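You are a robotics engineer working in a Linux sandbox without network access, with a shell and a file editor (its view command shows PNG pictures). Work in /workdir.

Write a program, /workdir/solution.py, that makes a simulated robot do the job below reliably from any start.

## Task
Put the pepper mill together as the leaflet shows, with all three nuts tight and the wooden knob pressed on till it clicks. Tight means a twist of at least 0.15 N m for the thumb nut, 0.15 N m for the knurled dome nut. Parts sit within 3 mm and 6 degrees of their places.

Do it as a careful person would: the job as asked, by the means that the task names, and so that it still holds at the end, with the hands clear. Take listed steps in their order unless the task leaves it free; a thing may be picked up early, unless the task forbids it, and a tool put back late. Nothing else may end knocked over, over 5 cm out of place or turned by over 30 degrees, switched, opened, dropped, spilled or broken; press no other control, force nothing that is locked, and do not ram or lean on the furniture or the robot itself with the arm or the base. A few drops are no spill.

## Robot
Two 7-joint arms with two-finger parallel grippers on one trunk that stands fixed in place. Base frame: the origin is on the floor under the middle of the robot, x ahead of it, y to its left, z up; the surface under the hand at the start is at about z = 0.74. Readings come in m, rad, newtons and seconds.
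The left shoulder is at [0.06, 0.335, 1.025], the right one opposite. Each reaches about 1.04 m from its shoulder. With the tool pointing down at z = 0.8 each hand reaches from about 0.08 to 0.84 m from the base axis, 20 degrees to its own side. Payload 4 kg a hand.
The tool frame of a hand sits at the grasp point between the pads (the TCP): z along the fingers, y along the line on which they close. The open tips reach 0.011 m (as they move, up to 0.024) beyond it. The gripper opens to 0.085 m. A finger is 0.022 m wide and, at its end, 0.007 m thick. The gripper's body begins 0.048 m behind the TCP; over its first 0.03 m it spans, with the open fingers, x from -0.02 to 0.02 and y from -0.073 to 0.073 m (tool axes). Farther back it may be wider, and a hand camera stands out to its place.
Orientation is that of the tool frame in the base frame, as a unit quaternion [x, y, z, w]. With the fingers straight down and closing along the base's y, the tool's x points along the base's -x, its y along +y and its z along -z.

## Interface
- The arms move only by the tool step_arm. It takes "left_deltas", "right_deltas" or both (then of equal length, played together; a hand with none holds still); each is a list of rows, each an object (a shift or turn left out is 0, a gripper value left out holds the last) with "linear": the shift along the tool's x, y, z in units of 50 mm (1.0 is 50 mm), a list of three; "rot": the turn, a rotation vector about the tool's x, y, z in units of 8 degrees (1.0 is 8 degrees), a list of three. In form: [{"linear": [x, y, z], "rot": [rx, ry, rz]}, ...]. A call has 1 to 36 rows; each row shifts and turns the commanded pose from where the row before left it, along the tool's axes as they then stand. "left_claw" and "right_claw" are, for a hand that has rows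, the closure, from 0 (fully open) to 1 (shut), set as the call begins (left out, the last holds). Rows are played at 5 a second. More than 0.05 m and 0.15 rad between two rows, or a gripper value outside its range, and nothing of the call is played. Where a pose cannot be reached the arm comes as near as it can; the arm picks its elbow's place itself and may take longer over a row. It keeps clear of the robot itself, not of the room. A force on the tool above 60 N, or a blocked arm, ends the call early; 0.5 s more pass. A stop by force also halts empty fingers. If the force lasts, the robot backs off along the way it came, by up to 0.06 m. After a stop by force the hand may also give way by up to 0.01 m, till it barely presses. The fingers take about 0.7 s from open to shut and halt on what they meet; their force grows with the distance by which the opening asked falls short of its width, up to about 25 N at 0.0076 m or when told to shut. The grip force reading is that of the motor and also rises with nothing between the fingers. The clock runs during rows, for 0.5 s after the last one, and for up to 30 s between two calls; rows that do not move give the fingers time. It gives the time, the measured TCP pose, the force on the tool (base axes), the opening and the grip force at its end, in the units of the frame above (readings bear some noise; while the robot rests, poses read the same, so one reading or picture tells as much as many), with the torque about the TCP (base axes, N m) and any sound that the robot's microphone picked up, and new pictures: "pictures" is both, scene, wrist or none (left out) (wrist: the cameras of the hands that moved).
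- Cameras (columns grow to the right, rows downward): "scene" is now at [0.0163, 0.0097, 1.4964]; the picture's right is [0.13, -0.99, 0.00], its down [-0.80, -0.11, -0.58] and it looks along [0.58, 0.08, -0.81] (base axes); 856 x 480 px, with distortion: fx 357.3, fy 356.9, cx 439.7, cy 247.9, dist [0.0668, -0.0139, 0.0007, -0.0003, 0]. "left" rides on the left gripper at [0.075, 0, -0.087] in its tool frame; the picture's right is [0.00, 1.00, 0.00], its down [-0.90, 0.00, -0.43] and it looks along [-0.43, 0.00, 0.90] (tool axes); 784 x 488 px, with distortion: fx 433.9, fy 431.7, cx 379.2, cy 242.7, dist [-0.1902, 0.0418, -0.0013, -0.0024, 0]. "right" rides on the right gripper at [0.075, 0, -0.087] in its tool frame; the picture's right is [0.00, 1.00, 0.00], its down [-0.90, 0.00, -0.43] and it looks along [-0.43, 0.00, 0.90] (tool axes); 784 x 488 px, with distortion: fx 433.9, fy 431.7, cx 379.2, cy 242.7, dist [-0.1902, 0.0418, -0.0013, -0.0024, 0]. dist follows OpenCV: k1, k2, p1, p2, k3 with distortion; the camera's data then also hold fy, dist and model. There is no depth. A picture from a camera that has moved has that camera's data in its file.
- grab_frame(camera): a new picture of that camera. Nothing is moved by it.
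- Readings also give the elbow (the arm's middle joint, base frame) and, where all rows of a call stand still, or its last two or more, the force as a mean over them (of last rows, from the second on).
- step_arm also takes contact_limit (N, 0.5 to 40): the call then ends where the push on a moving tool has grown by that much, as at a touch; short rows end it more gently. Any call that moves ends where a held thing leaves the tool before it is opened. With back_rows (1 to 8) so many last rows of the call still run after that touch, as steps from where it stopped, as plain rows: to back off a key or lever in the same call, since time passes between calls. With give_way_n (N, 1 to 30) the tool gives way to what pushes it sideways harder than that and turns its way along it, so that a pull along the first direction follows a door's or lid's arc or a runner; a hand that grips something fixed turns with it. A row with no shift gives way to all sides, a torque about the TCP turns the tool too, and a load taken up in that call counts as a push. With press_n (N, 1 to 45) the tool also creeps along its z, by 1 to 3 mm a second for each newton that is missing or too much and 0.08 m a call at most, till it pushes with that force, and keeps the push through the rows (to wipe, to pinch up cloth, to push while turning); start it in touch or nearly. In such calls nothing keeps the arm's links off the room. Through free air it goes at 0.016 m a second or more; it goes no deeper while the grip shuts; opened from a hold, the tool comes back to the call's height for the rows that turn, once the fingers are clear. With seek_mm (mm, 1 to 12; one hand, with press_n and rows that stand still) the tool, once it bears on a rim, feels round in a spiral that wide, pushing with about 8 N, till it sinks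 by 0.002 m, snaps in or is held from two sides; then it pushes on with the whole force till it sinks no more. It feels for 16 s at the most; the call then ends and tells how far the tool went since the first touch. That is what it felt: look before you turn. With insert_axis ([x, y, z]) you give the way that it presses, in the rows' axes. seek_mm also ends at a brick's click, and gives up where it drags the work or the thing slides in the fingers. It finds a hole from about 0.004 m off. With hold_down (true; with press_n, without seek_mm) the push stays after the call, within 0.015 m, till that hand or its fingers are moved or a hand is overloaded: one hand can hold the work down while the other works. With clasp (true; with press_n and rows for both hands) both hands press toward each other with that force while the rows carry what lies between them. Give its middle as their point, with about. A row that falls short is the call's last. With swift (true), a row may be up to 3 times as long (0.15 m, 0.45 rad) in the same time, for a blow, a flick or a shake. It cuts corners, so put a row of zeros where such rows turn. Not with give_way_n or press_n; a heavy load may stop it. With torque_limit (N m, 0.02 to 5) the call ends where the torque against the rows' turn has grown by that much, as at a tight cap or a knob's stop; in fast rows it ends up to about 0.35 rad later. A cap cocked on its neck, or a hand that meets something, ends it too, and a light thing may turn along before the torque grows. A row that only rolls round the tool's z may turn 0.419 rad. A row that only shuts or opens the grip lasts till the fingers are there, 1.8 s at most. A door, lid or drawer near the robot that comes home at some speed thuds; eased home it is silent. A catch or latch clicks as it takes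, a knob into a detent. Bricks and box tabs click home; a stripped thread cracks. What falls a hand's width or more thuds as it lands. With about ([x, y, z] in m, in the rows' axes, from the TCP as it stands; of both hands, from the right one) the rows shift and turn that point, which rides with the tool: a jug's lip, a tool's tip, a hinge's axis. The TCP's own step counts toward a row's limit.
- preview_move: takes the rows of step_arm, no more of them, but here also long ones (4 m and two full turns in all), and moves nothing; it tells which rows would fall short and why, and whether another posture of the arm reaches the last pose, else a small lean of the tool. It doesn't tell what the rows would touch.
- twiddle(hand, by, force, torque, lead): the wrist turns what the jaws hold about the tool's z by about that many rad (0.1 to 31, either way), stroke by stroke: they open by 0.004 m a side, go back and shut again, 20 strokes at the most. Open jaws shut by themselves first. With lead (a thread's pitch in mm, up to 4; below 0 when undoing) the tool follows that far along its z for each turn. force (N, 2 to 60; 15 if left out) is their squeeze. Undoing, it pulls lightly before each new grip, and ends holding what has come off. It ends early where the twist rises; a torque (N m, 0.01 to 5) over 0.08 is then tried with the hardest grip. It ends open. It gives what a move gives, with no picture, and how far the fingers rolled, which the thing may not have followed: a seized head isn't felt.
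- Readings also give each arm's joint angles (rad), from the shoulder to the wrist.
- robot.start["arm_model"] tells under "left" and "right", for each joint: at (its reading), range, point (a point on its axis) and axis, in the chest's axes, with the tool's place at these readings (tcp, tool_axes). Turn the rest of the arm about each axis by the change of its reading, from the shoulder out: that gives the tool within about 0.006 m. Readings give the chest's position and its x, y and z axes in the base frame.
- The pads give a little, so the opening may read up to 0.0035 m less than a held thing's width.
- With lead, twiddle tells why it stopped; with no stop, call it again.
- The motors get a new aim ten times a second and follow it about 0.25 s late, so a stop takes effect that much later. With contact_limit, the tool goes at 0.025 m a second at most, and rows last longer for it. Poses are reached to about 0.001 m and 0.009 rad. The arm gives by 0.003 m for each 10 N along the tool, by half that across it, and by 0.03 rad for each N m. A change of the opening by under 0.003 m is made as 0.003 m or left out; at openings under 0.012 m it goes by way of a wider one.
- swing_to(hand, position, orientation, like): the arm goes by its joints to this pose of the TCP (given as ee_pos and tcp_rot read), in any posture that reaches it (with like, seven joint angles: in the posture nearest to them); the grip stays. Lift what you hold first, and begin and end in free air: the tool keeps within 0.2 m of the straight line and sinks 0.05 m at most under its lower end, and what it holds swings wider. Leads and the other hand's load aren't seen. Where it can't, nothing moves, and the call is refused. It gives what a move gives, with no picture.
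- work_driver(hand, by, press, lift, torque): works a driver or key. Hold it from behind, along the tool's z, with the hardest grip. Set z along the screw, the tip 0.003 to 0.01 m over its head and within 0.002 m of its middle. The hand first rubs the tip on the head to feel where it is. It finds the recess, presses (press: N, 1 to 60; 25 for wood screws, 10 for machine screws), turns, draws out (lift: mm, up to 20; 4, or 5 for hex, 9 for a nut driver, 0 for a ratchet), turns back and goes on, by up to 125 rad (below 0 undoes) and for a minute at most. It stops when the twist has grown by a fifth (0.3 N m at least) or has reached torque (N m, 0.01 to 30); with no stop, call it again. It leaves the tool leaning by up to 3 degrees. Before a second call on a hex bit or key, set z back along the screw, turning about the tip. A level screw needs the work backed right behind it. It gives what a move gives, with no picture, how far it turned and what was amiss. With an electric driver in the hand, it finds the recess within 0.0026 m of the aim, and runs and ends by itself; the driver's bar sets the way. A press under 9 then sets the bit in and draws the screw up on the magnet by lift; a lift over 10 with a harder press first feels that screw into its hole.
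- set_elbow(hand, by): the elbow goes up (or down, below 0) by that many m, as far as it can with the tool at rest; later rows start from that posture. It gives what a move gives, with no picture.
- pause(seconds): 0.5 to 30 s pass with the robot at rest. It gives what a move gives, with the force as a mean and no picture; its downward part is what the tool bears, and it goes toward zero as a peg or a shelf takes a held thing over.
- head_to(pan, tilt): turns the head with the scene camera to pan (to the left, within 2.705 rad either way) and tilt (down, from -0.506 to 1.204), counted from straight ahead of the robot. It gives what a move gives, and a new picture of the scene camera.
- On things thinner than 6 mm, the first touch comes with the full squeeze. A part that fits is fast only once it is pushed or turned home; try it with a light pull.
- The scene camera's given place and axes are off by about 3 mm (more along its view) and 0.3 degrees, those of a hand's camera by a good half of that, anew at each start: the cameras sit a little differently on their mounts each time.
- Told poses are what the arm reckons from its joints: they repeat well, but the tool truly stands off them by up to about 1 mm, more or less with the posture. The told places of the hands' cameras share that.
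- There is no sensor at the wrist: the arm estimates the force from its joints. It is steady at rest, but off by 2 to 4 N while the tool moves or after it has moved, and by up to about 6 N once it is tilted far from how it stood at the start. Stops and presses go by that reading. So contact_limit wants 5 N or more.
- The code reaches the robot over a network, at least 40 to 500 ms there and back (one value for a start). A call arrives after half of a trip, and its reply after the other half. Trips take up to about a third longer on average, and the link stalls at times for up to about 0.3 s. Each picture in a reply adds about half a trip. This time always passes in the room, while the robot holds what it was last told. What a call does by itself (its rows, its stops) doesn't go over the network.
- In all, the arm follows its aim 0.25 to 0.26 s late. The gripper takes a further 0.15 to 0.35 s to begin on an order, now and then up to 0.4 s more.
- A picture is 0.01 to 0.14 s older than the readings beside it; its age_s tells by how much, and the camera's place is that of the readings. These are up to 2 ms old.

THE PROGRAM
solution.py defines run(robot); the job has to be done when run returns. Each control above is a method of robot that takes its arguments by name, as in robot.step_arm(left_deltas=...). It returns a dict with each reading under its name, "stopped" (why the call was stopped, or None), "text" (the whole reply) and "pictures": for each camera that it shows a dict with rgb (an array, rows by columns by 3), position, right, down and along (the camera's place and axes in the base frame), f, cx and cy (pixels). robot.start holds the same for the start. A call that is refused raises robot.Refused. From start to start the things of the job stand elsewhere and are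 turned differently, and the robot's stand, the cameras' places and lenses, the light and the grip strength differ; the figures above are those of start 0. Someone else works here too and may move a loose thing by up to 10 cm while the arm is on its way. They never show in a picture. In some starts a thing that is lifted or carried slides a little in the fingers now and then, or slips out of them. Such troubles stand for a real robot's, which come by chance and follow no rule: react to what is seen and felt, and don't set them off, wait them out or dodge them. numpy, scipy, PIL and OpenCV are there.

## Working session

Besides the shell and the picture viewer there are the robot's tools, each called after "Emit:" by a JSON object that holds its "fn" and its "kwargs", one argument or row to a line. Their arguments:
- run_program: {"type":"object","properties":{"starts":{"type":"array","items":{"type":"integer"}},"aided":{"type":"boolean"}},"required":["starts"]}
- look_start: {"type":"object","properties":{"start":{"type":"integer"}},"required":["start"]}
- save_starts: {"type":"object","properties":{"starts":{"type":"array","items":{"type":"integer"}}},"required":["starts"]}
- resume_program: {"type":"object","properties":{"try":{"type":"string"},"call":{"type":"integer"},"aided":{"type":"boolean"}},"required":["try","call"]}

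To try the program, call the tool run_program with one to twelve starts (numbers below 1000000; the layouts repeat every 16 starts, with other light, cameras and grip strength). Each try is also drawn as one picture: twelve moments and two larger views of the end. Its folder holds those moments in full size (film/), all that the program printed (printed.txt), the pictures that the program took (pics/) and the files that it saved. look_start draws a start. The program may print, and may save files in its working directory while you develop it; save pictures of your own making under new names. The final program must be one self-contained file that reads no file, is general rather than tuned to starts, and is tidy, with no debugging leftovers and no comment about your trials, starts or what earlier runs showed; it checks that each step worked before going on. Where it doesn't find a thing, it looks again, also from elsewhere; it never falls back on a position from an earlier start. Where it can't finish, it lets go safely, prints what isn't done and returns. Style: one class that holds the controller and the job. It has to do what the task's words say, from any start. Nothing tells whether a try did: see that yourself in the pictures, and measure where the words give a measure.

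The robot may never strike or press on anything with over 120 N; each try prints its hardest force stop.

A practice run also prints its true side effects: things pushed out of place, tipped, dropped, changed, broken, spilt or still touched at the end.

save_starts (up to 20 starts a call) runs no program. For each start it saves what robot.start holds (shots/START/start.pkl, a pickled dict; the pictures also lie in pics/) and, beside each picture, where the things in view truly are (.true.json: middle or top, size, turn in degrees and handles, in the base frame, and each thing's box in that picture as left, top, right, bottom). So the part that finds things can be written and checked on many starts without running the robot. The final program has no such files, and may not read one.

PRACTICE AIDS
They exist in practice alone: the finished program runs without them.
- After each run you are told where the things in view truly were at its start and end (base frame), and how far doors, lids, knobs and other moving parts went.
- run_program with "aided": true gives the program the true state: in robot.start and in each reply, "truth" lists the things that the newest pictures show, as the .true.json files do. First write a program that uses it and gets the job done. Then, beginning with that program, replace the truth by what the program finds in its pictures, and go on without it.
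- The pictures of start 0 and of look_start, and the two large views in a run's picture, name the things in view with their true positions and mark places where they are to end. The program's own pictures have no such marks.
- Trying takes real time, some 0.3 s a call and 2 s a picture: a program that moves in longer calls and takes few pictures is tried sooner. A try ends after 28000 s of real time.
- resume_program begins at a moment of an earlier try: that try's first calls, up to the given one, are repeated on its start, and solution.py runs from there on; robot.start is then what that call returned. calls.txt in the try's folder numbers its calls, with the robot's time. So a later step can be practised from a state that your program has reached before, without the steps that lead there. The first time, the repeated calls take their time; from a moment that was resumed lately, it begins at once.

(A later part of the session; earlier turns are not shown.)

```bash
cd /workdir && ls && ls runs | tail -20 && wc -l src/* && cat src/m_job.py
```

```text
dev
pics
runs
shots
solution.py
src
start0
014_start3
014_start4
014_start5
014_start6
014_start7
014_start9
015_start0
015_start8
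016_start32
016_start33
016_start34
016_start35
016_start36
016_start37
016_start40
016_start41
016_start42
016_start44
016_start46
016_start47
   258 src/a_geometry.py
   221 src/b_parts.py
   206 src/c_vision.py
   334 src/d_search.py
   210 src/e_plan.py
   222 src/k_control.py
   285 src/l_find.py
   473 src/m_job.py
     2 src/z_run.py
  2211 total
    # ------------------------------------------------------------ fitting the parts

    def watch(self, hand, spot, beside):
        """Brings the hand's camera to see a spot of the mill, clear of the other hand at the poses beside.

        It looks past the posts and slantwise to the other hand's fingers, from elsewhere at each attempt.
        """
        gap, target = self.gap(OTHER[hand]), carry(self.case, (*spot[:2], np.clip(spot[2] + 40, 0, 135)))
        ground = self.ground(extra=[carry(T, gripper_points(round(gap + SPARE))[:, :3]) + 50 * Z for T in beside])
        screens = [*self.screens(mill=spot[2] < BEARING_TOP), (gripper(gap), beside[0])]
        probes = carry(self.case, spot + grid((8, 8, 4), 4))
        options = np.array(list(product((240, 280, 330), range(-80, 81, 10), (48, 62, 72))))
        yaws = options[:, 1] - 90 * SIDE[hand]
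        poses = np.array([eye_pose(target, distance, yaw, tilt) for (distance, _, tilt), yaw in zip(options, yaws)])
        sights = np.array([heading(yaw) for yaw in yaws])
        costs = self.effort(hand, poses) + abs(options - (240, 0, 62)) @ (1 / 100, 1 / 400, 1 / 40)
        costs += 100 * (intrusion(ground, gripper_points(OPEN), poses)[:, -1] > 0)
        costs += 6 * np.maximum(0, 0.5 - abs(sights @ self.case[:3, 1]))
        costs += 3 * abs(abs(sights @ beside[0][:3, 1]) - (0.65, 0.45, 0.8)[self.attempt % 3])
        costs += [4 * hidden(screens, probes, carry(T, CAMERA)) for T in poses]
        self.say("watch", hand, options[costs.argmin()], costs.min(), abs(sights[costs.argmin()] @ np.c_[self.case[:3, 1], beside[0][:3, 1]]))  #D
        self.travel({hand: poses[costs.argmin()]}, {hand: OPEN}, exact=False)
        self.watcher = None

    def gauge(self, hand, name):
        """Measures with both cameras where the case stands and how the step's part sits, held or fitted.

        Returns the part's pose in the case's frame.
        """
        own, watcher = (self.look(each, self.screens(mill=False)) for each in (hand, OTHER[hand]))
        case, tool, held = levelled(self.case, TABLE), self.tool(hand), self.held
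        fresh = self.watcher is None or not np.allclose(self.watcher[0], watcher.told, atol=0.5)
        if not fresh:
            watcher.T = self.watcher[1] @ inverse(self.watcher[0]) @ watcher.told
        guides = ("crank", "shaft") if held and SHAFT_TIP in STEPS[name].ledges else ("crank",)
        names = [other for other in self.fitted if other in guides or other == name]
        if "shaft" in guides:
            self.fitted["shaft"] = in_bearing(self.fitted["shaft"], self.fitted)
        things = [(mill_shape(tuple(other for other in self.fitted if other not in names)), case, shift(z=50), "case")]
        for other in names:
            freedom = "bushed" if other == "shaft" and "bush" in self.fitted else other
            things.append((SHAPES[STEPS[other].kind], case @ self.fitted[other], shift(y=50 * (other == "drawer")),
                           freedom if freedom in FREEDOMS else "resting"))
        if held:
            self.check_grip()
            T = squeezed(held.pinch, held.T)
            things.append((SHAPES[held.part.kind], tool @ T, inverse(T) @ shift(z=18), "taken" if fresh else "held"))
        poses, supports = gauged(own, watcher, things, fresh)
        self.trace_gauge(name, [own, watcher], things, poses, supports, names)  #D
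        self.case_lost = supports[0] < 0.3
        if self.case_lost:
            raise RuntimeError("the case is no longer where it was")
        if supports[-1 if held else 1 + names.index(name)] < 0.22:
            raise RuntimeError(f"the {name} is not where it should be")
        self.case, self.watcher = poses[0], (watcher.told, watcher.T)
        self.fitted.update({other: inverse(self.case) @ T for other, T in zip(names, poses[1:])})
        if held:
            held.T = inverse(tool) @ poses[-1]
            return self.carried()
        return self.fitted[name]

    def carried(self):
        """The held part's pose in the case's frame."""
        return inverse(self.case) @ self.tool(self.held.hand) @ self.held.T @ inverse(self.held.spin)

    def carrying(self, T):
        """The tool's pose that has the held part at the pose T in the case's frame."""
        return self.case @ T @ self.held.spin @ inverse(self.held.T)

    def track(self, name, z, ledge=None):
        """The part's pose in the case's frame at the height z on its way over a ledge."""
        seat = STEPS[name].seat
        if name == "knob":
            crank = self.fitted["crank"]
            return crank @ shift(CRANK_ARM, 0, z - STEPS["crank"].seat[2, 3])
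        if ledge not in ON_SHAFT:
            return placed(seat, (*seat[:2, 3], z))
        shaft = self.fitted["shaft"]
        yaw = wrapped(bearing(shaft[:3, 0]), 90) if name == "crank" else 0
        return shift(*carry(shaft, Z * (ledge - shaft[2, 3]))[:2], z) @ turn(Z * yaw)

    def entry(self, name):
        """The pose in the case's frame from which the part is brought to its seat."""
        if name == "drawer":
            return DRAWER_OUT
        top = PIN_TOP if "crank" in self.fitted else SHAFT_TIP if "shaft" in self.fitted else POST_TOP
        return placed(STEPS[name].seat, (*STEPS[name].seat[:2, 3], top + 14))

    def sits(self, name, T):
        """Whether the pose in the case's frame is on the part's track, and far enough along it."""
        step = STEPS[name]
        if name == "drawer":
            return abs(T[0, 3]) < 12 and DRAWER_OUT[1, 3] + 25 < T[1, 3] < 0 and angle(T[:3, 1], Y) < 16
        aside = norm(T[:2, 3] - self.track(name, T[2, 3])[:2, 3])
        return aside < 4.5 and step.seat[2, 3] - 6 < T[2, 3] < step.deep and angle(T[:3, 2], Z) < 14

    def fetch(self, name):
        """Takes the step's part in a grip that suits its seat, by way of the table where there is none."""
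        kind = STEPS[name].kind
        ends = (DRAWER_OUT, DRAWER_HALF_IN) if name == "drawer" else (STEPS[name].seat, self.entry(name))
        for _ in range(4):
            part, views = self.find(kind)
            if self.sits(name, inverse(self.case) @ part.T):
                self.forget(part)
                self.fitted[name] = inverse(self.case) @ part.T
                return
            goal, other_end = self.case @ ends
            choice = self.plan(part, spun(kind, goal), (other_end - goal)[:3, 3])
            if choice:
                self.take(part, views, choice)
                self.held.spin = inverse(goal) @ choice.goal
                return
            self.relay(part, views)
        raise RuntimeError(f"no grip on the {name} suits its seat")

    def clear_lane(self):
        """Moves aside the parts that lie in the drawer's way."""
        def in_the_way(part):
            return in_lane(self.case, carry(part.T, SHAPES[part.kind].skin[:, 0]), 12).any()

        for part in [part for part in self.loose if part.kind != "drawer" and in_the_way(part)]:
            views = self.inspect(part)
            if views and in_the_way(part):
                self.relay(part, views)

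    def slide_in(self):
        """Slides the held drawer half way in.

        A case that is shoved along turns if the drawer has met a jamb, and which way tells the side;
        if it does not turn, the drawer is tried higher or lower.
        """
        hand, stops, rises, x = self.held.hand, list(DRAWER_STOPS), list(DRAWER_RISES), 0.0

        def slide(y, pace, rise):
            self.steer(hand, self.carrying(shift(x, y, DRAWER_OUT[2, 3] + rise)), pace, 7)

        slide(DRAWER_OUT[1, 3], 5, 2)
        y = self.gauge(hand, "drawer")[1, 3]
        for _ in range(len(stops) + 5):
            before = self.case
            for goal in (y, y + 1.5, stops[0]):
                slide(goal, 3, rises[0])
            y, shove = self.gauge(hand, "drawer")[1, 3], inverse(before) @ self.case
            caught, swerve = y < stops[0] - 2.5, bearing(shove[:3, 0])
            if y > DRAWER_STOPS[1 if caught else -1] - 2.5:
                return
            if not caught:
                stops.pop(0)
            elif abs(swerve) > max(0.5, 0.22 * shove[1, 3]):
                x -= np.copysign(2.0, swerve)
            else:
                rises.append(rises.pop(0))
            y -= 6 * caught
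        raise RuntimeError("the drawer did not go in")

    def pass_ledge(self, name, ledge):
        """Lowers the held part past a ledge; where it catches, it is lifted and tried a little aside."""
        hand, step = self.held.hand, STEPS[name]
        probes = PROBES[:8] + TWISTS if (name, ledge) == ("crank", SQUARE_TOP) else PROBES
        for tries, (x, y, yaw) in enumerate(probes):
            def lower(z, pace, aside=shift(x, y) @ turn(Z * yaw)):
                return self.steer(hand, self.carrying(self.track(name, z, ledge) @ aside), pace)

            if tries or ledge not in (SQUARE_TOP, SQUARE_FOOT):
                lower(ledge + 6.5, 5)
                if tries < 2 or tries % 3 == 0:
                    self.gauge(hand, name)
                lower(ledge + 4.5, 3)
            lower(ledge + 2.2, 3)
            lower(ledge - 5.5, 1.2)
            self.check_grip()
            z = self.carried()[2, 3]
            self.say("ledge", name, ledge, "try", tries, self.carried()[:3, 3], self.track(name, z, ledge)[:2, 3])  #D
            if z < ledge - 2.3:
                if yaw:
                    self.fitted["shaft"] = self.fitted["shaft"] @ turn(Z * yaw)
                return
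            if z > ledge + 6 and tries:
                break
        raise RuntimeError(f"the {step.kind} caught on its way down")

    def lower(self, name):
        """Lowers the held part until it bears on its seat, or on the thread or pin above that."""
        hand, step = self.held.hand, STEPS[name]
        for ledge in step.ledges:
            self.pass_ledge(name, ledge)
        for _ in range(2):
            for z, pace in ((step.seat[2, 3] + 4, 3), (step.seat[2, 3] - 3, 1.2)):
                if self.carried()[2, 3] > z + 1:
                    here = self.carried()
                    self.steer(hand, self.carrying(placed(here, (*here[:2, 3], z))), pace)
            self.check_grip()
            if self.sits(name, self.carried()) or self.sits(name, self.gauge(hand, name)):
                return
        if not step.seat[2, 3] - 6 < self.carried()[2, 3] < step.ledges[-1] - 6:
            raise RuntimeError(f"the {name} did not come down to its seat")

    def swing_crank(self, hand, yaw):
        """Turns the crank, by what the hand holds of it, from this yaw to the case's right."""
        if abs(yaw) > 0.7:
            arc = np.linspace(0, -yaw, 2 + int(abs(yaw) / 3))[1:]
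            self.play({hand: [about(self.case, turn(Z * a)) @ self.aim[hand] for a in arc]}, contact_limit=10)
            self.fitted.update({name: turn(Z * -yaw) @ T for name, T in self.fitted.items() if name in MOVING})

    def press(self, hand, depth):
        """Presses the knob down by the depth, harder each time, until it clicks."""
        home = moved(self.tool(hand), -depth * Z)
        for force in (20, 28, 38):
            if not self.clicked:
                self.go(hand, moved(home, -Z * (1.5 + force / 3)), pace=0.8, contact_limit=force)
                self.say("press", force, (self.tool(hand) - home)[:3, 3], self.clicked)  #D

    def fit(self, name):
        """Brings the held part to its seat, lets go of it and checks that it stays there."""
        hand, step, part = self.held.hand, STEPS[name], self.held.part
        entry, self.clicked = self.entry(name), False
        self.bring(hand, self.carrying(moved(entry, 30 * Z * (name == "drawer"))))
        if name == "drawer":
            target, stations = (0, -68, 28), (DRAWER_OUT, DRAWER_HALF_IN)
        else:
            target = (*step.seat[:2, 3], step.ledges[0] + 4)
            stations = (placed(entry, (*target[:2], target[2] + 4)), entry, step.seat)
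        self.watch(OTHER[hand], target, [self.carrying(T) for T in stations])
        self.gauge(hand, name)
        try:
            if name == "drawer":
                self.slide_in()
            else:
                self.lower(name)
        except RuntimeError:
            back = (entry - self.carried())[:3, 3] * (Y if name == "drawer" else Z)
            self.go(hand, moved(self.aim[hand], self.case[:3, :3] @ back), pace=6)
            raise
        if name == "crank":
            self.swing_crank(hand, bearing(self.carried()[:3, 0]))
        if name == "knob":
            self.swing_crank(hand, bearing(self.carried()[:3, 3]))
            self.press(hand, self.carried()[2, 3] - step.seat[2, 3])
        self.fitted[name] = self.carried()
        self.fitted[name][2, 3] = max(self.fitted[name][2, 3], step.seat[2, 3])
        self.release()
        try:
            if not self.sits(name, self.gauge(hand, name)):
                raise RuntimeError(f"the {name} did not stay on its seat")
        except RuntimeError:
            part.T = self.case @ self.fitted.pop(name)
            self.loose.append(part)
            raise

    # ------------------------------------------------------------ pushing home and tightening

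    def upright_over(self, point, hands=HANDS, yaws=range(0, 360, 15)):
        """The hand and the turn (in the case's frame) with which an upright tool stands best at a point of the mill."""
        turns = np.array([pointing_down(yaw) for yaw in yaws])
        poses = self.case @ pose(point) @ turns
        costs = np.array([self.effort(hand, poses) + self.handiness(hand, poses)
                          + abs(poses[0, 1, 3] - self.shoulder[hand][1]) / 1000 for hand in hands])
        row, column = np.unravel_index(costs.argmin(), costs.shape)
        return hands[row], turns[column]

    def push_drawer(self, name):
        """Pushes the drawer home by its knob, with the side of the shut fingers."""
        home = STEPS[name].seat[1, 3]
        hand, R = self.upright_over((0, home - 60, 60), yaws=(90, 270))

        def before(y, rise=0):
            return self.case @ placed(R, (0, y - 30.5, 35 + rise))

        self.bring(hand, before(self.fitted[name][1, 3] - 10, 45), 0)
        self.watch(OTHER[hand], (0, -68, 28), [before(-115), before(home)])
        further = 0
        for _ in range(4):
            y = self.gauge(hand, name)[1, 3]
            if y > home - 2:
                self.go(hand, before(y - 12, 60))
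                return
            further += home - y if y > home - 10 else 0
            self.steer(hand, before(y - 10))
            self.steer(hand, before(home - 8), limit=8)
            self.steer(hand, before(home + min(further, 5)), 2, 8)
            self.fitted[name] = placed(STEPS[name].seat, (0, carry(inverse(self.case), self.tool(hand)[:3, 3])[1] + 30.5, 8))
            self.go(hand, before(self.fitted[name][1, 3] - 14, 5))
        raise RuntimeError("the drawer did not go home")

    def hold_crank(self, hand, name):
        """Takes the crank by its pin and holds it level, so that the shaft cannot turn."""
        def pin(crank):
            return carry(self.case @ crank, (CRANK_ARM, 0, 22.5))

        def grip(R):
            return placed(R, pin(self.fitted["crank"]) - (tip_reach(6) - 6) * R[:3, 2])

        options = np.array(list(product(range(135, 226, 15), (55, 65, 75))))
        poses = np.array([grip(self.case @ pointing_down(*option)) for option in options])
        costs = self.effort(hand, poses) + crowding(self.ground(), gripper_points(26), poses)
        R = poses[(costs + abs(options - (180, 65)) @ (1 / 100, 1 / 50)).argmin()]
        self.travel({hand: grip(R) @ shift(z=-45)}, {hand: 26})
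        self.gauge(OTHER[hand], name)
        for back in (15, 0):
            self.steer(hand, grip(R) @ shift(z=-back), limit=8)
        self.set_fingers(hand, 0)
        self.say("pin", self.gap(hand), pin(STEPS["crank"].seat) - pin(self.fitted["crank"]))  #D
        if not self.holds(hand, 6):
            raise RuntimeError("the fingers did not get the crank's pin")
        self.steer(hand, moved(self.tool(hand), pin(STEPS["crank"].seat) - pin(self.fitted["crank"])), 2)
        self.fitted["crank"] = STEPS["crank"].seat

    def hold_case(self, hand):
        """Presses the shut fingers on a corner of the deck at the hand's side, so that the case cannot turn."""
        def toe_on(corner, swerve, pitch):
            R = pointing_down(bearing(-corner) + swerve, pitch)
            return self.case @ placed(R, corner - carry(R, (11, 0, tip_reach(0) - 2)))

        corners = [np.array([-48.0 * SIDE[hand], y, DECK]) for y in (-44, 44)]
        options = list(product(corners, (-40, -20, 0, 20, 40), (38, 45, 52)))
        poses = np.array([toe_on(*option) for option in options])
        costs = self.effort(hand, poses) + crowding(self.ground(), gripper_points(0), shift(z=6) @ poses)
        costs += [abs(swerve) / 100 + abs(pitch - 45) / 50 for _, swerve, pitch in options]
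        T = poses[(costs + SIDE[hand] * poses[:, 1, 2]).argmin()]
        self.say("hold", self.told(T), costs.min())  #D
        self.travel({hand: moved(T, 25 * Z) @ shift(z=-30)}, {hand: 0})
        self.steer(hand, moved(T, 3 * Z), limit=8)
        self.play({hand: [self.aim[hand]] * 10}, press_n=14, insert_axis=(-T[2, :3]).tolist(), hold_down=True)

    def screw_down(self, hand, lowest):
        """Turns the nut between the fingers, no deeper than the height; True once it meets the torque at once."""
        for _ in range(8):
            reply = self.note(self.robot.twiddle(hand=hand, by=31, force=15, torque=TORQUE, lead=1.0))
            self.aim[hand] = self.tool(hand)
            if "torque asked" in (reply["stopped"] or "") and abs(reply.get("fingers rolled", 0)) < 0.5:
                return True
            if "hold nothing" in reply["text"]:
                break
            if self.aim[hand][2, 3] < lowest:
                self.go(hand, placed(self.aim[hand], (*self.aim[hand][:2, 3], lowest)))
        return False

    def tighten(self, name):
        """Screws a nut tight while the other hand holds against it, and checks that it is down."""
        step, dome = STEPS[name], name == "dome nut"
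        width, side = PINCHES[step.kind][0].width, "right" if step.seat[0, 3] > 0 else "left"
        hand, R = self.upright_over(step.seat[:3, 3] + 45 * Z, [side])
        helper = OTHER[hand]

        def grip(T, rise=0):
            return self.case @ placed(R, carry(T, 7 * Z) + Z * (tip_reach(width) - 4 + rise))

        def watch():
            beside = [grip(self.fitted[name], 24) @ turn(Z * a) for a in range(0, 360, 30)]
            self.watch(helper, step.seat[:3, 3] + 16 * Z, beside + [moved(T, -30 * Z) for T in beside])

        self.bring(hand, grip(self.fitted[name], 24), width + SPARE)
        if dome:
            self.hold_crank(helper, name)
        else:
            watch()
        T = self.gauge(hand, name)
        for rise in (12, 5, 0):
            self.steer(hand, grip(T, rise), 4, 8)
        if not dome:
            self.hold_case(helper)
        tight = self.screw_down(hand, grip(step.seat)[2, 3])
        self.fitted[name] = step.seat
        self.let_go(hand, width, 28)
        if not dome:
            self.go(helper, moved(self.tool(helper), 20 * Z), moved(self.tool(helper), 30 * Z) @ shift(z=-40))
            watch()
        T = self.gauge(hand, name)
        if dome:
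            self.set_fingers(helper, 26)
            self.go(helper, self.aim[helper] @ shift(z=-45))
        if not tight or T[2, 3] > step.seat[2, 3] + 2.2:
            raise RuntimeError(f"the {name} is not tight")

    def press_knob(self, name):
        """Presses on the knob's top with the shut fingers, unless it has clicked home already."""
        if self.clicked:
            return
        hand, R = self.upright_over(STEPS[name].seat[:3, 3] + 60 * Z)

        def over(rise):
            return self.case @ placed(R, carry(self.fitted[name], 34 * Z) + Z * (tip_reach(0) + rise))

        self.bring(hand, over(18), 0)
        self.watch(OTHER[hand], STEPS[name].seat[:3, 3] + 20 * Z, [over(18), over(-10)])
        depth = self.gauge(hand, name)[2, 3] - STEPS[name].seat[2, 3]
        for rise in (8, 2):
            self.steer(hand, over(rise))
        self.press(hand, depth + 2)
        self.go(hand, over(25))
        T = inverse(self.fitted["crank"]) @ self.gauge(hand, name)
        if not self.clicked and T[2, 3] > 9:
            raise RuntimeError("the knob did not click")

    # ------------------------------------------------------------ the job

    def assemble(self, name):
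        """Does one step of the leaflet, going on from wherever an earlier attempt has left it."""
        if self.case is None:
            self.survey()
        if name not in self.fitted and not self.held:
            if name == "drawer":
                self.clear_lane()
            self.fetch(name)
        if self.held:
            self.fit(name)
        finish = {"drawer": self.push_drawer, "nut": self.tighten, "dome": self.tighten, "knob": self.press_knob}
        if STEPS[name].kind in finish:
            finish[STEPS[name].kind](name)
        if name not in MOVING:
            self.fitted[name] = STEPS[name].seat

    def notice_loss(self):
        """Counts a part that has left the fingers among the loose ones again."""
        self.note(self.robot.pause(seconds=1))
        held = self.held
        if held and not self.holds(held.hand, held.pinch.width):
            held.part.T = resting(held.part.kind, self.tool(held.hand) @ held.T, TABLE)
            self.loose.append(held.part)
            self.held = None

    def clear_hands(self):
        """Puts back what is held and takes both hands away from the work."""
        if self.held:
            self.set_down(self.held.part.T)
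        for hand in HANDS:
            if self.tool(hand)[2, 3] < TABLE + 230:
                if self.gap(hand) > 2 and self.state[hand + "_gripper_force"] > 6:
                    self.set_fingers(hand, self.gap(hand) + SPARE)
                self.steer(hand, moved(self.aim[hand], 40 * way_out(self.aim[hand])), limit=15)
        self.park(*HANDS)

    def recover(self):
        """Gets ready for another attempt; a part that has failed thrice in one grip is taken anew."""
        self.notice_loss()
        if self.held:
            self.held.setbacks += 1
        if not self.held or self.held.setbacks >= 3:
            self.clear_hands()
        if self.case_lost:
            self.find_case()

    def persist(self, name):
        """Tries a step until it works or the attempts are used up; returns what went wrong last, or None."""
        trouble = None
        for attempt in range(ATTEMPTS):
            self.attempt = attempt
            try:
                if trouble:
                    self.recover()
                self.assemble(name)
                return None
            except (RuntimeError, self.robot.Refused) as error:
                trouble = error
                self.trace_trouble(name, error)  #D
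        return trouble

    def build(self):
        for index, name in enumerate(STEPS):
            if name in self.finished: continue  #D
            self.checkpoint(name)  #D
            trouble = self.persist(name)
            if trouble:
                print(f"Not done: {', '.join(list(STEPS)[index:])} ({trouble}).")
                break
            self.finished.append(name)  #D
        try:
            self.notice_loss()
            self.clear_hands()
        except (RuntimeError, self.robot.Refused) as error:
            print(f"The hands could not be taken clear ({error}).")
```

```bash
cd /workdir && cat src/k_control.py src/l_find.py
```

```text
# ---------------------------------------------------------------- the controller and the job

OPEN = 85.0
PARKED = {hand: placed(pointing_down(-70 * SIDE[hand]), (350, 500 * SIDE[hand], 1040)) for hand in HANDS}
FIELD = (620, 50), (360, 580)
RIVALS = {"nut": "bush", "bush": "nut"}  # parts that look alike
FAINT = ("cone", "dome")  # parts that are looked for last, as other things may pass for them
ATTEMPTS = 8
TORQUE = 0.25  # N m; well over what the nuts need to be tight


def best(entries):
    """Of (merit, ...) tuples, the one with the highest merit."""
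    return max(entries, key=lambda entry: entry[0])


class MillBuilder:
    """Drives both arms and puts the pepper mill together. A step that fails raises RuntimeError."""

    def __init__(self, robot):
        self.robot = robot
        self.state = dict(robot.start)
        self.aim = {hand: self.tool(hand) for hand in HANDS}
        chest = np.array(robot.start["chest position"]) * 1000
        self.shoulder = {hand: chest + np.array(robot.start["arm_model"][hand]["point"][1]) * 1000 for hand in HANDS}
        self.mount = {hand: np.eye(4) for hand in HANDS}  # how each camera truly sits
        self.tint = {}  # the table's hue in each camera
        self.surveys = 0
        self.case = None
        self.case_lost = False
        self.watcher = None  # the watching camera's last pose, as told and as measured
        self.fixtures = []  # (kind, pose) of what stays on the table
        self.clutter = np.zeros((0, 3))
        self.loose = []  # the parts that lie about, each with its kind and pose
        self.refuted = []  # sightings that a close look did not bear out
        self.held = None
        self.fitted = {}  # for each step's part, its pose in the case's frame
        self.clicked = False
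        self.attempt = 0

    # ------------------------------------------------------------ readings

    def note(self, reply):
        self.state.update(reply)
        self.clicked |= any(sound in str(reply.get("heard")) for sound in ("click", "snap"))
        return reply

    def tool(self, hand):
        return pose(np.array(self.state[hand + "_ee_pos"]) * 1000,
                    Rotation.from_quat(self.state[hand + "_tcp_rot"]).as_matrix())

    def gap(self, hand):
        return self.state[hand + "_finger_gap"] * 1000

    def holds(self, hand, width):
        return max(1.2, width - 4.5) < self.gap(hand) < width + 3.5 and self.state[hand + "_gripper_force"] > 6

    def free_hands(self):
        return [hand for hand in HANDS if not self.held or self.held.hand != hand]

    def look(self, hand, screens=()):
        """A new view from the hand's camera, in which the grippers and the screens hide things."""
        view = make_view(self.note(self.robot.grab_frame(camera=hand))["pictures"][hand], self.mount[hand])
        view.screens = [*((gripper(self.gap(each)), self.tool(each)) for each in HANDS), *screens]
        view.tool = self.tool(hand)
        view.n = self.robot.n  #D
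        if hand in self.tint:
            balance(view, self.tint[hand])
        return view

    def calibrate(self, hand, views):
        """Finds how the hand's camera truly sits, from the finger pads in its pictures, and its tint."""
        pads, told = pad_edges(self.gap(hand)), inverse(views[0].tool) @ views[0].told
        own = [SimpleNamespace(**{**vars(view), "T": told, "screens": []}) for view in views]
        sideways = grid((5, 5, 0), 0.2) @ told[:3, :3].T
        trials = [(sweep(own, pads, pose(depth * told[:3, 2]), sideways, 1, most=200), depth)
                  for depth in np.arange(-4, 4.1, 0.8)]
        _, scores, depth = best((scores.max(), scores, depth) for scores, depth in trials)
        tool = refine(own, pads, pose(depth * told[:3, 2] + sideways[scores.argmax()]),
                      (2, 2, 2, 0.15, 0.15, 0.15), (2, 1.5, 1.5))
        self.mount[hand] = inverse(told) @ inverse(tool) @ told
        tones = np.concatenate([table_tones(view) for view in views])
        self.tint[hand] = np.median(tones[tones[:, 1] > np.percentile(tones[:, 1], 45)], 0)[:2]
        self.say("calibrate", hand, support(own, pads, tool), self.mount[hand][:3, 3], self.tint[hand])  #D
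        for view in views:
            view.T = view.told @ self.mount[hand]
            balance(view, self.tint[hand])

    # ------------------------------------------------------------ what stands where

    def mill(self):
        """The case and what is fitted to it, as (kind, pose) pairs."""
        if self.case is None:
            return []
        return [("case", self.case), *((STEPS[name].kind, self.case @ T) for name, T in self.fitted.items())]

    def screens(self, mill=True):
        """The tall things, as (shape, pose) pairs."""
        tall = [(kind, T) for kind, T in self.fixtures if kind in ("leaflet", "holder")]
        return [(SHAPES[kind], T) for kind, T in tall + (self.mill() if mill else [])]

    def ground(self, without=None, extra=()):
        """The terrain of all known things but one, and of the extra sets of points."""
        things = [*self.fixtures, *self.mill(), *((part.kind, part.T) for part in self.loose if part is not without)]
        return terrain(np.concatenate([self.clutter, *extra, *(carry(T, SHAPES[kind].skin[:, 0]) for kind, T in things)]))

    def taken(self, parts):
        """What no loose thing can share its place with, as (kind, pose) pairs."""
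        firm = [(kind, T) for kind, T in self.fixtures if kind in ("leaflet", "holder", "rib")]
        return [*firm, ("case", self.case), *((part.kind, part.T) for part in parts)]

    # ------------------------------------------------------------ moving

    def effort(self, hand, poses):
        """A cost for each pose: nothing where it is easy for the arm, and large where it is out of reach."""
        stretch, bend, roll = posture(hand, self.shoulder[hand], poses)
        strain = np.max([0 * bend, (stretch - 670) / 52, (330 - stretch) / 60, (bend - 100) / 13, (35 - bend) / 20,
                         (abs(roll - 180) - 135) / 29], 0)
        return 2 * strain ** 2 + 100 * (strain > 0.92)

    def path(self, hand, goals, pace=48.0, turn_pace=8.5):
        """Poses a row apart through the goals; the hand rolls the way its wrist allows."""
        T, poses = self.aim[hand], []
        roll = 180 - np.degrees(self.state[hand + "_joint angles"][6])
        for goal in goals:
            (lean0, yaw0), (lean1, yaw1) = lean_and_yaw(T), lean_and_yaw(goal)
            short, ways = wrapped(yaw1 - yaw0), []
            far = abs(short) > 12 or norm(goal[:2, 3] - T[:2, 3]) > 100 or norm(lean1 - lean0) > 20
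            for spin in (short, short - np.copysign(360, short))[:1 + far]:
                count = 1 + int(max(norm(goal[:3, 3] - T[:3, 3]) / pace, (abs(spin) + norm(lean1 - lean0)) / turn_pace))
                way = [placed(turn(lean0 + t * (lean1 - lean0)) @ pointing_down(yaw0 + t * spin),
                              T[:3, 3] + t * (goal[:3, 3] - T[:3, 3])) for t in np.arange(1, count + 1) / count]
                end = np.unwrap([roll, *posture(hand, self.shoulder[hand], way)[2]], period=360)[-1]
                ways.append((-abs(end - 180), end, way))
            _, roll, way = best(ways)
            poses += way
            T = goal
        return poses

    def play(self, paths, openings=None, **options):
        """Runs the hands along their paths; returns the last reply."""
        length = max(map(len, paths.values()))
        for first in range(0, length, 36):
            orders, aims = {}, dict(self.aim)
            for hand, poses in paths.items():
                rows = orders[hand + "_deltas"] = []
                for i in range(first, min(length, first + 36)):
                    goal = poses[i] if i < len(poses) else aims[hand]
                    delta, aims[hand] = inverse(aims[hand]) @ goal, goal
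                    rows.append({"linear": (delta[:3, 3] / 50).tolist(), "rot": (turn_vector(delta) / 8).tolist()})
                if openings and hand in openings:
                    orders[hand + "_claw"] = float(np.clip(1 - openings[hand] / OPEN, 0, 1))
            reply = self.note(self.robot.step_arm(**orders, **options))
            for hand in paths:
                self.aim[hand] = aims[hand] if not reply["stopped"] and self.is_at(hand, aims[hand]) else self.tool(hand)
            if reply["stopped"]:
                break
        return reply

    def is_at(self, hand, T, slack=1.0):
        miss = inverse(T) @ self.tool(hand)
        return norm(miss[:3, 3]) < 5 * slack and norm(turn_vector(miss)) < 2.5 * slack

    def go(self, hand, *goals, pace=15.0, **options):
        return self.play({hand: self.path(hand, goals, pace)}, **options)

    def set_fingers(self, hand, opening):
        self.play({hand: [self.aim[hand]]}, {hand: opening})

    def steer(self, hand, goal, pace=5.0, limit=6.0):
        """Feels its way to the goal, aiming off by what the arm now misses its aim by."""
        aim, tool = self.aim[hand], self.tool(hand)
        goal = placed(aim @ inverse(tool) @ goal, goal[:3, 3] + np.clip(aim[:3, 3] - tool[:3, 3], -2, 2))
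        return self.play({hand: self.path(hand, [goal], pace, 2.0)}, contact_limit=limit)

    def route(self, hand, goal, opening, ground):
        """A path on the straight way to the goal that rises over all things; a load is carried low and slowly."""
        body, loaded = gripper_points(round(opening)), hand not in self.free_hands()
        pace = 32 if loaded else 48
        way = np.array([self.aim[hand], *self.path(hand, [goal], 0.85 * pace)])
        heights = way[:, 2, 3].copy()
        if loaded:
            s = SHAPES[self.held.part.kind]
            load = carry(self.held.T, s.skin[::9, 0])
            body = np.r_[body, np.c_[load, np.full(len(load), 3 + s.middle[2] / 2)]]
            heights[1:-1] = heights.min()
        needs = way[:, 2, 3] + intrusion(ground, body, way)[:, -1] + 16
        runs = np.linalg.norm(way[:, :2, 3] - way[0, :2, 3], axis=1)
        way[:, 2, 3] = arched(np.maximum(heights, needs), runs)
        return self.path(hand, [way[0], *way, way[-1], goal], pace)

    def travel(self, goals, openings=None, exact=True):
        """Takes the hands through free air to their goals."""
        ground = self.ground()
        widths = {hand: self.gap(hand) for hand in HANDS} | (openings or {})
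        for _ in range(2):
            goals = {hand: goal for hand, goal in goals.items()
                     if not self.is_at(hand, goal) or abs(widths[hand] - self.gap(hand)) > 4}
            if not goals:
                return
            reply = self.play({hand: self.route(hand, goal, widths[hand], ground) for hand, goal in goals.items()},
                              openings)
            if reply["stopped"]:
                raise RuntimeError(reply["stopped"])
            if not exact:
                return
        if not all(self.is_at(hand, goal, 2.0) for hand, goal in goals.items()):
            raise RuntimeError("an arm fell short of its goal")

    def park(self, *hands):
        self.travel({hand: PARKED[hand] for hand in hands}, exact=False)

    def bring(self, hand, goal, opening=None):
        """Takes one hand to its goal, with the other out of its way."""
        self.park(OTHER[hand])
        self.travel({hand: goal}, None if opening is None else {hand: opening})

    def let_go(self, hand, width, distance=40):
        """Opens the fingers round what they hold and draws them off it."""
        self.set_fingers(hand, width + SPARE)
        self.go(hand, moved(self.aim[hand], distance * way_out(self.aim[hand])), pace=10)

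    # ------------------------------------------------------------ finding the parts

    def overview(self):
        """Views of the whole table from both hands; each time from a little elsewhere."""
        sway = 45 * heading(135 * self.surveys) * bool(self.surveys)
        self.surveys += 1
        views = {hand: [] for hand in HANDS}
        for x, tilt, order in ((400, 10, HANDS), (600, 18, HANDS[::-1]), (780, 32, HANDS)):
            for inner in order:
                targets = {hand: sway + (x, 45 + SIDE[hand] * (140 if hand == inner else 380), TABLE) for hand in HANDS}
                goals = {hand: eye_pose(target, 370, bearing(target - self.shoulder[hand]) + 35 * SIDE[hand], tilt)
                         for hand, target in targets.items()}
                self.travel(goals, {hand: OPEN for hand in self.free_hands()}, exact=False)
                for hand in HANDS:
                    views[hand].append(self.look(hand))
        for hand in HANDS:
            if hand not in self.tint:
                self.calibrate(hand, views[hand])
        return views["left"] + views["right"]

    def chart(self, field):
        """Finds the case, the leaflet, the two boards and what is fixed on them."""
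        score, case = search(field, "case", 2, 2)[0]
        self.say("survey case", score, case[:3, 3], bearing(case[:3, 0]))  #D
        if score < 0.2:
            raise RuntimeError("the case was not found")
        self.case = levelled(case, TABLE)
        boards = [levelled(T, TABLE) for _, T in search(field, "board", 2, 1)]
        corners = [(k, T) for k, board in enumerate(boards) for T in spun("board", board)]
        _, shaft, k, board = best((*upright_shaft(field.views, T @ HOLDER_PLACE), k, T) for k, T in corners)
        bridge = search(field, "bridge", 2, 2)[0][1][:3, 3]
        ribbed = min(spun("board", boards[1 - k]), key=lambda T: norm(carry(T, 90 * Y) - bridge))
        self.fixtures = [("leaflet", search(field, "leaflet", 1, 2)[0][1]), ("board", board), ("board", ribbed),
                         ("holder", levelled(shaft, BOARD)), ("peg", board @ PEG_PLACE),
                         *(("rib", ribbed @ place) for place in RIB_PLACES)]

    def survey(self):
        """Looks over the whole table for the case and for all parts that are still loose."""
        views = self.overview()
        if self.case is None:
            self.chart(evidence(views, *FIELD))
        for view in views:
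            view.screens += self.screens()
        wanted, sightings = [step.kind for name, step in STEPS.items() if name not in self.fitted], []
        if "shaft" in wanted:
            score, T = upright_shaft(views, dict(self.fixtures)["holder"])
            sightings.append((1.5 * score, "shaft", T))
        field = evidence(views, *FIELD)
        for kind in sorted(dict.fromkeys(wanted), key=lambda kind: kind in FAINT):
            sure = [(other, T) for score, other, T in sightings if score > 0.5 and other != RIVALS.get(kind)]
            places = 6 if kind in FAINT or kind in RIVALS else 3
            sightings += [(score, kind, T) for score, T in search(field, kind, places, 3, self.taken([]) + sure)]
        self.loose = []
        for score, kind, T in sorted(sightings, key=lambda sighting: -sighting[0]):
            refuted = not vacant(kind, T, [(kind, part.T) for part in self.refuted if part.kind == kind])
            if kind in wanted and score > 0.1 and vacant(kind, T, self.taken(self.loose)):
                if not refuted or self.surveys % 3 == 0:
                    wanted.remove(kind)
                    self.loose.append(SimpleNamespace(kind=kind, T=T))
                    self.say("survey", kind, score, self.where(kind, T))  #D
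        self.clutter = clutter(field, [*self.mill(), *((part.kind, part.T) for part in self.loose)])

    def study(self, target, distance, screens):
        """Two views of the target from different sides, by whichever free hand sees it best."""
        ground, probes, choices = self.ground(), target + grid((14, 14, 0), 14), []
        options = np.array(list(product((0, 50, 110), range(0, 360, 20), (12, 28, 42))))
        poses = np.array([eye_pose(target, distance + farther, yaw, tilt) for farther, yaw, tilt in options])
        eyes = np.array([carry(T, CAMERA) for T in poses])
        costs = options[:, 0] / 60 + abs(options[:, 2] - 28) / 40
        costs += 100 * (intrusion(ground, gripper_points(OPEN), poses)[:, -1] > -10)
        costs += [6 * hidden(screens, probes, eye) for eye in eyes]
        sights = unit(eyes - target)
        alike = np.maximum(0, 38 - np.degrees(np.arccos(np.clip(sights @ sights.T, -1, 1)))) / 6
        for hand in self.free_hands():
            single = costs + self.effort(hand, poses) + abs(target[1] - self.shoulder[hand][1]) / 1000
            rolls = posture(hand, self.shoulder[hand], poses)[2]
            start = abs(rolls - 180 + np.degrees(self.state[hand + "_joint angles"][6]))
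            pairs = single[:, None] + single + alike + (start[:, None] + abs(rolls[:, None] - rolls)) / 400
            choices.append((-pairs.min(), hand, np.unravel_index(pairs.argmin(), pairs.shape)))
        _, hand, pair = best(choices)
        self.park(OTHER[hand])
        views = []
        for k in pair:
            self.travel({hand: poses[k]}, {hand: OPEN}, exact=False)
            views.append(self.look(hand, screens))
        return views

    def match(self, views, part):
        """The part's pose in close views, where it was or within reach of there; None if it is not seen."""
        kind, others = part.kind, [other for other in self.loose if other is not part]
        field = evidence(views, carry(part.T, SHAPES[kind].middle), (130, 130))
        score, T = settled(views, kind, part.T)
        sightings = [(score * (1.5 if kind == "shaft" else 1.1), T)]
        sightings += search(field, kind, 3, 3, self.taken(others))
        score, T = best(sightings)
        if 0.12 < score < 0.4 and kind not in PERIOD and vacant(kind, T, self.taken(others)):
            sightings.append(tumbled(views, kind, T))
        self.say("match", kind, *(f"{score:.2f} {self.where(kind, T)} |" for score, T in sightings[:2] + sightings[-1:]))  #D
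        for score, T in sorted(sightings, key=lambda sighting: -sighting[0]):
            rival = settled(views, RIVALS[kind], T)[0] if kind in RIVALS else 0
            self.say("rival", rival) if rival else None  #D
            if score > max(0.25, rival):
                return T
        return None

    def inspect(self, part):
        """Looks at the part closely, following it if it has been moved; returns the views if it is found."""
        s, farther = SHAPES[part.kind], 0
        for _ in range(4):
            middle = carry(part.T, s.middle)
            views = self.study(middle, 170 + 0.55 * np.ptp(s.skin[:, 0], axis=0).max() + farther, self.screens())
            T = self.match(views, part)
            if T is None and farther:
                break
            if T is not None:
                part.T = max(T, resting(part.kind, T, TABLE), key=lambda P: P[2, 3])
                if not farther and norm(carry(T, s.middle) - middle) < 35:
                    self.recheck(views, [other for other in self.loose if other is not part], middle)
                    return views
            farther = 130 if T is None else 0
        return None

    def recheck(self, views, parts, centre):
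        """Improves the poses of those parts that lie near the centre of close views."""
        for part in parts:
            if norm(carry(part.T, SHAPES[part.kind].middle) - centre) < 110 and part.kind != "shaft":
                score, T = settled(views, part.kind, part.T)
                if score > 0.4:
                    part.T = T

    def find(self, kind):
        """A loose part of this kind, and close views of it."""
        for looked in range(3):
            if looked:
                self.survey()
            for part in [part for part in self.loose if part.kind == kind]:
                views = self.inspect(part)
                if views:
                    return part, views
                self.refuted.append(part)
                self.forget(part)
        raise RuntimeError(f"the {kind} was not found")

    def forget(self, part):
        self.loose = [other for other in self.loose if other is not part]

    def find_case(self):
        """Looks for the case round where it stood, if need be again from farther off."""
        middle, mill = carry(self.case, 70 * Z), mill_shape(tuple(self.fitted))
        for distance in (330, 400):
            views = self.study(middle, distance + 10 * self.attempt, self.screens(mill=False))
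            starts = [self.case, *(T for _, T in search(evidence(views, middle, (150, 150)), "case", 2, 2))]
            fits = [refine(views, mill, T, (5, 5, 2, 0.05, 0.05, 8), WIDE) for T in starts]
            score, T = best((support(views, mill, T), T) for T in fits)
            self.say("find case", score, T[:3, 3] - self.case[:3, 3])  #D
            if score > 0.33:
                self.case, self.case_lost = levelled(T, TABLE), False
                return
        raise RuntimeError("the case was not found")

    # ------------------------------------------------------------ picking up and setting down

    def handiness(self, hand, poses):
        """A cost for tool poses at the mill: the other hand's camera should see in between the fingers."""
        return 0.6 * (poses[:, :3, 1] @ self.case[:3, 0]) ** 2 + 0.12 * (1 - SIDE[hand] * poses[:, 1, 0])

    def plan(self, part, goals, stroke):
        """The easiest way to take the part to one of the goals and to move it by the stroke from there."""
        kind, ground = part.kind, self.ground(part)
        starts = spun(kind, part.T)
        if kind in REVERSIBLE:
            starts = np.r_[starts, spun(kind, flipped(kind, part.T))]

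        def costs(poses, offset, body):
            both = np.array([poses, poses])
            both[1, :, :3, 3] += offset
            lean = np.degrees(np.arccos(np.clip(-poses[:, 2, 2], -1, 1)))
            cost = np.array([self.effort(hand, both).max(0) for hand in HANDS]) + (lean / 55) ** 2 + 100 * (lean > 95)
            possible = cost.min(0) < 40
            if possible.any():
                cost[:, possible] += crowding(ground, body, poses[possible])
            return cost

        choice = SimpleNamespace(cost=20.0, hand=None)
        for grip in grips(kind):
            if grip.cost >= choice.cost:
                break
            body, ends = fingers(grip.pinch.width), goals @ grip.squared
            here = costs(starts @ grip.T, 40 * Z, body)
            if grip.cost + here.min() >= choice.cost:
                continue
            there = costs(ends, stroke, body) + [self.handiness(hand, ends) for hand in HANDS]
            for hand, first, second in zip(HANDS, here, there):
                total = grip.cost + first.min() + second.min() + abs(part.T[1, 3] - self.shoulder[hand][1]) / 1500
                if total < choice.cost:
                    choice = SimpleNamespace(cost=total, hand=hand, grip=grip.T, pinch=grip.pinch,
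                                             start=starts[first.argmin()], goal=goals[second.argmin()])
        self.say("plan", kind, choice.hand, choice.cost, *([self.told(choice.start @ choice.grip), "grip", choice.grip[:3, 3], "goal", self.told(choice.goal @ choice.grip)] if choice.hand else []))  #D
        return choice if choice.hand else None

    def sight(self, part, views):
        """Improves the part's pose with one more view, which has to show it."""
        s = SHAPES[part.kind]
        spin = 2 if part.kind in PERIOD else 0.01
        before = part.T  #D
        part.T = refine(views, s, part.T, (2, 2, 1.5, 1, 1, spin), (6, 4, 2.5, 1.5))
        self.say("sight", part.kind, part.T[:3, 3] - before[:3, 3], *(support([view], s, part.T) for view in views))  #D
        if support(views[-1:], s, part.T) < 0.15:
            raise RuntimeError(f"the {part.kind} is no longer where it was")

    def take(self, part, views, choice):
        """Picks the part up as planned."""
        hand, width, part.T = choice.hand, choice.pinch.width, choice.start

        def above(rise):
            return moved(part.T @ choice.grip, rise * way_out(part.T @ choice.grip))

        self.bring(hand, above(55), width + SPARE)
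        views = [*views, self.look(hand, self.screens())]
        self.sight(part, views)
        for rise in (14, 0):
            stopped = self.steer(hand, above(rise), limit=8)["stopped"]
            if stopped and not self.is_at(hand, above(rise), 0.6):
                self.steer(hand, above(rise), limit=8)
                if not self.is_at(hand, above(rise), 0.6):
                    raise RuntimeError(f"the fingers met something on their way to the {part.kind}")
        self.sight(part, [views[-1], self.look(hand, self.screens())])
        if norm((above(0) - self.tool(hand))[:3, 3]) > 1.5:
            self.steer(hand, placed(self.tool(hand), above(0)[:3, 3]), 2)
        T = squeezed(choice.pinch, inverse(self.tool(hand)) @ part.T)
        self.set_fingers(hand, 0)
        self.say("gripped", part.kind, self.gap(hand), T[:3, 3], inverse(choice.grip)[:3, 3])  #D
        if not self.holds(hand, width):
            self.let_go(hand, max(width, self.gap(hand)))
            raise RuntimeError(f"the fingers did not get the {part.kind}")
        self.forget(part)
        self.held = SimpleNamespace(hand=hand, part=part, pinch=choice.pinch, T=T, spin=np.eye(4), setbacks=0)
        self.go(hand, moved(self.aim[hand], 40 * Z), pace=10)
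        self.check_grip()

    def check_grip(self):
        if not self.holds(self.held.hand, self.held.pinch.width):
            raise RuntimeError(f"the {self.held.part.kind} slipped out of the fingers")

    def set_down(self, T):
        """Sets the held part down on the table at T."""
        hand, part = self.held.hand, self.held.part
        goal = T @ inverse(self.held.T)
        self.bring(hand, moved(goal, 45 * Z))
        for rise, pace in ((34, 5), (4, 4), (-6, 1.5)):
            self.steer(hand, moved(goal, rise * Z), pace)
        self.release()
        self.loose.append(part)

    def release(self):
        """Lets go of the held part where it is now."""
        held, self.held = self.held, None
        held.part.T = self.tool(held.hand) @ held.T
        self.let_go(held.hand, held.pinch.width)

    def free_spots(self, part):
        """The nearest few places on the bare table, out of the drawer's way, with room for part and fingers."""
        need = np.ptp(SHAPES[part.kind].skin[:, 0], axis=0).max() / 2 + 35
        room = TILE * cv2.distanceTransform(np.uint8(self.ground(part)[..., 0] <= TABLE), cv2.DIST_L2, 3)
        spots = grid((160, 400, 0), 40) + (480, 40, TABLE)
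        spots = spots[(room[tiles(spots)] > need) & ~in_lane(self.case, spots, need)]
        remoteness = np.linalg.norm(spots - part.T[:3, 3], axis=1) + abs(spots[:, 0] - 480)
        return spots[np.argsort(remoteness)[:4]]

    def relay(self, part, views):
        """Moves the part to a free spot: upright if a grip allows that, else on its side, else as it lies."""
        kind, spots = part.kind, self.free_spots(part)
        if not len(spots):
            raise RuntimeError(f"there is no room to set the {kind} down")
        for tilt in (*PUT_DOWN.get(kind, (0,)), angle(part.T[:3, 2], Z)):
            lying = resting(kind, turn(Y * tilt) @ pose(-SHAPES[kind].middle), 4)
            yaws = range(90, 271, 30) if tilt > 30 else range(0, 360, 30)
            goals = np.array([pose(spot) @ turn(Z * yaw) @ lying for spot in spots for yaw in yaws])
            choice = self.plan(part, goals, 45 * Z)
            if choice:
                self.take(part, views, choice)
                self.set_down(choice.goal)
                return
        raise RuntimeError(f"no grip on the {kind} is within reach")
```

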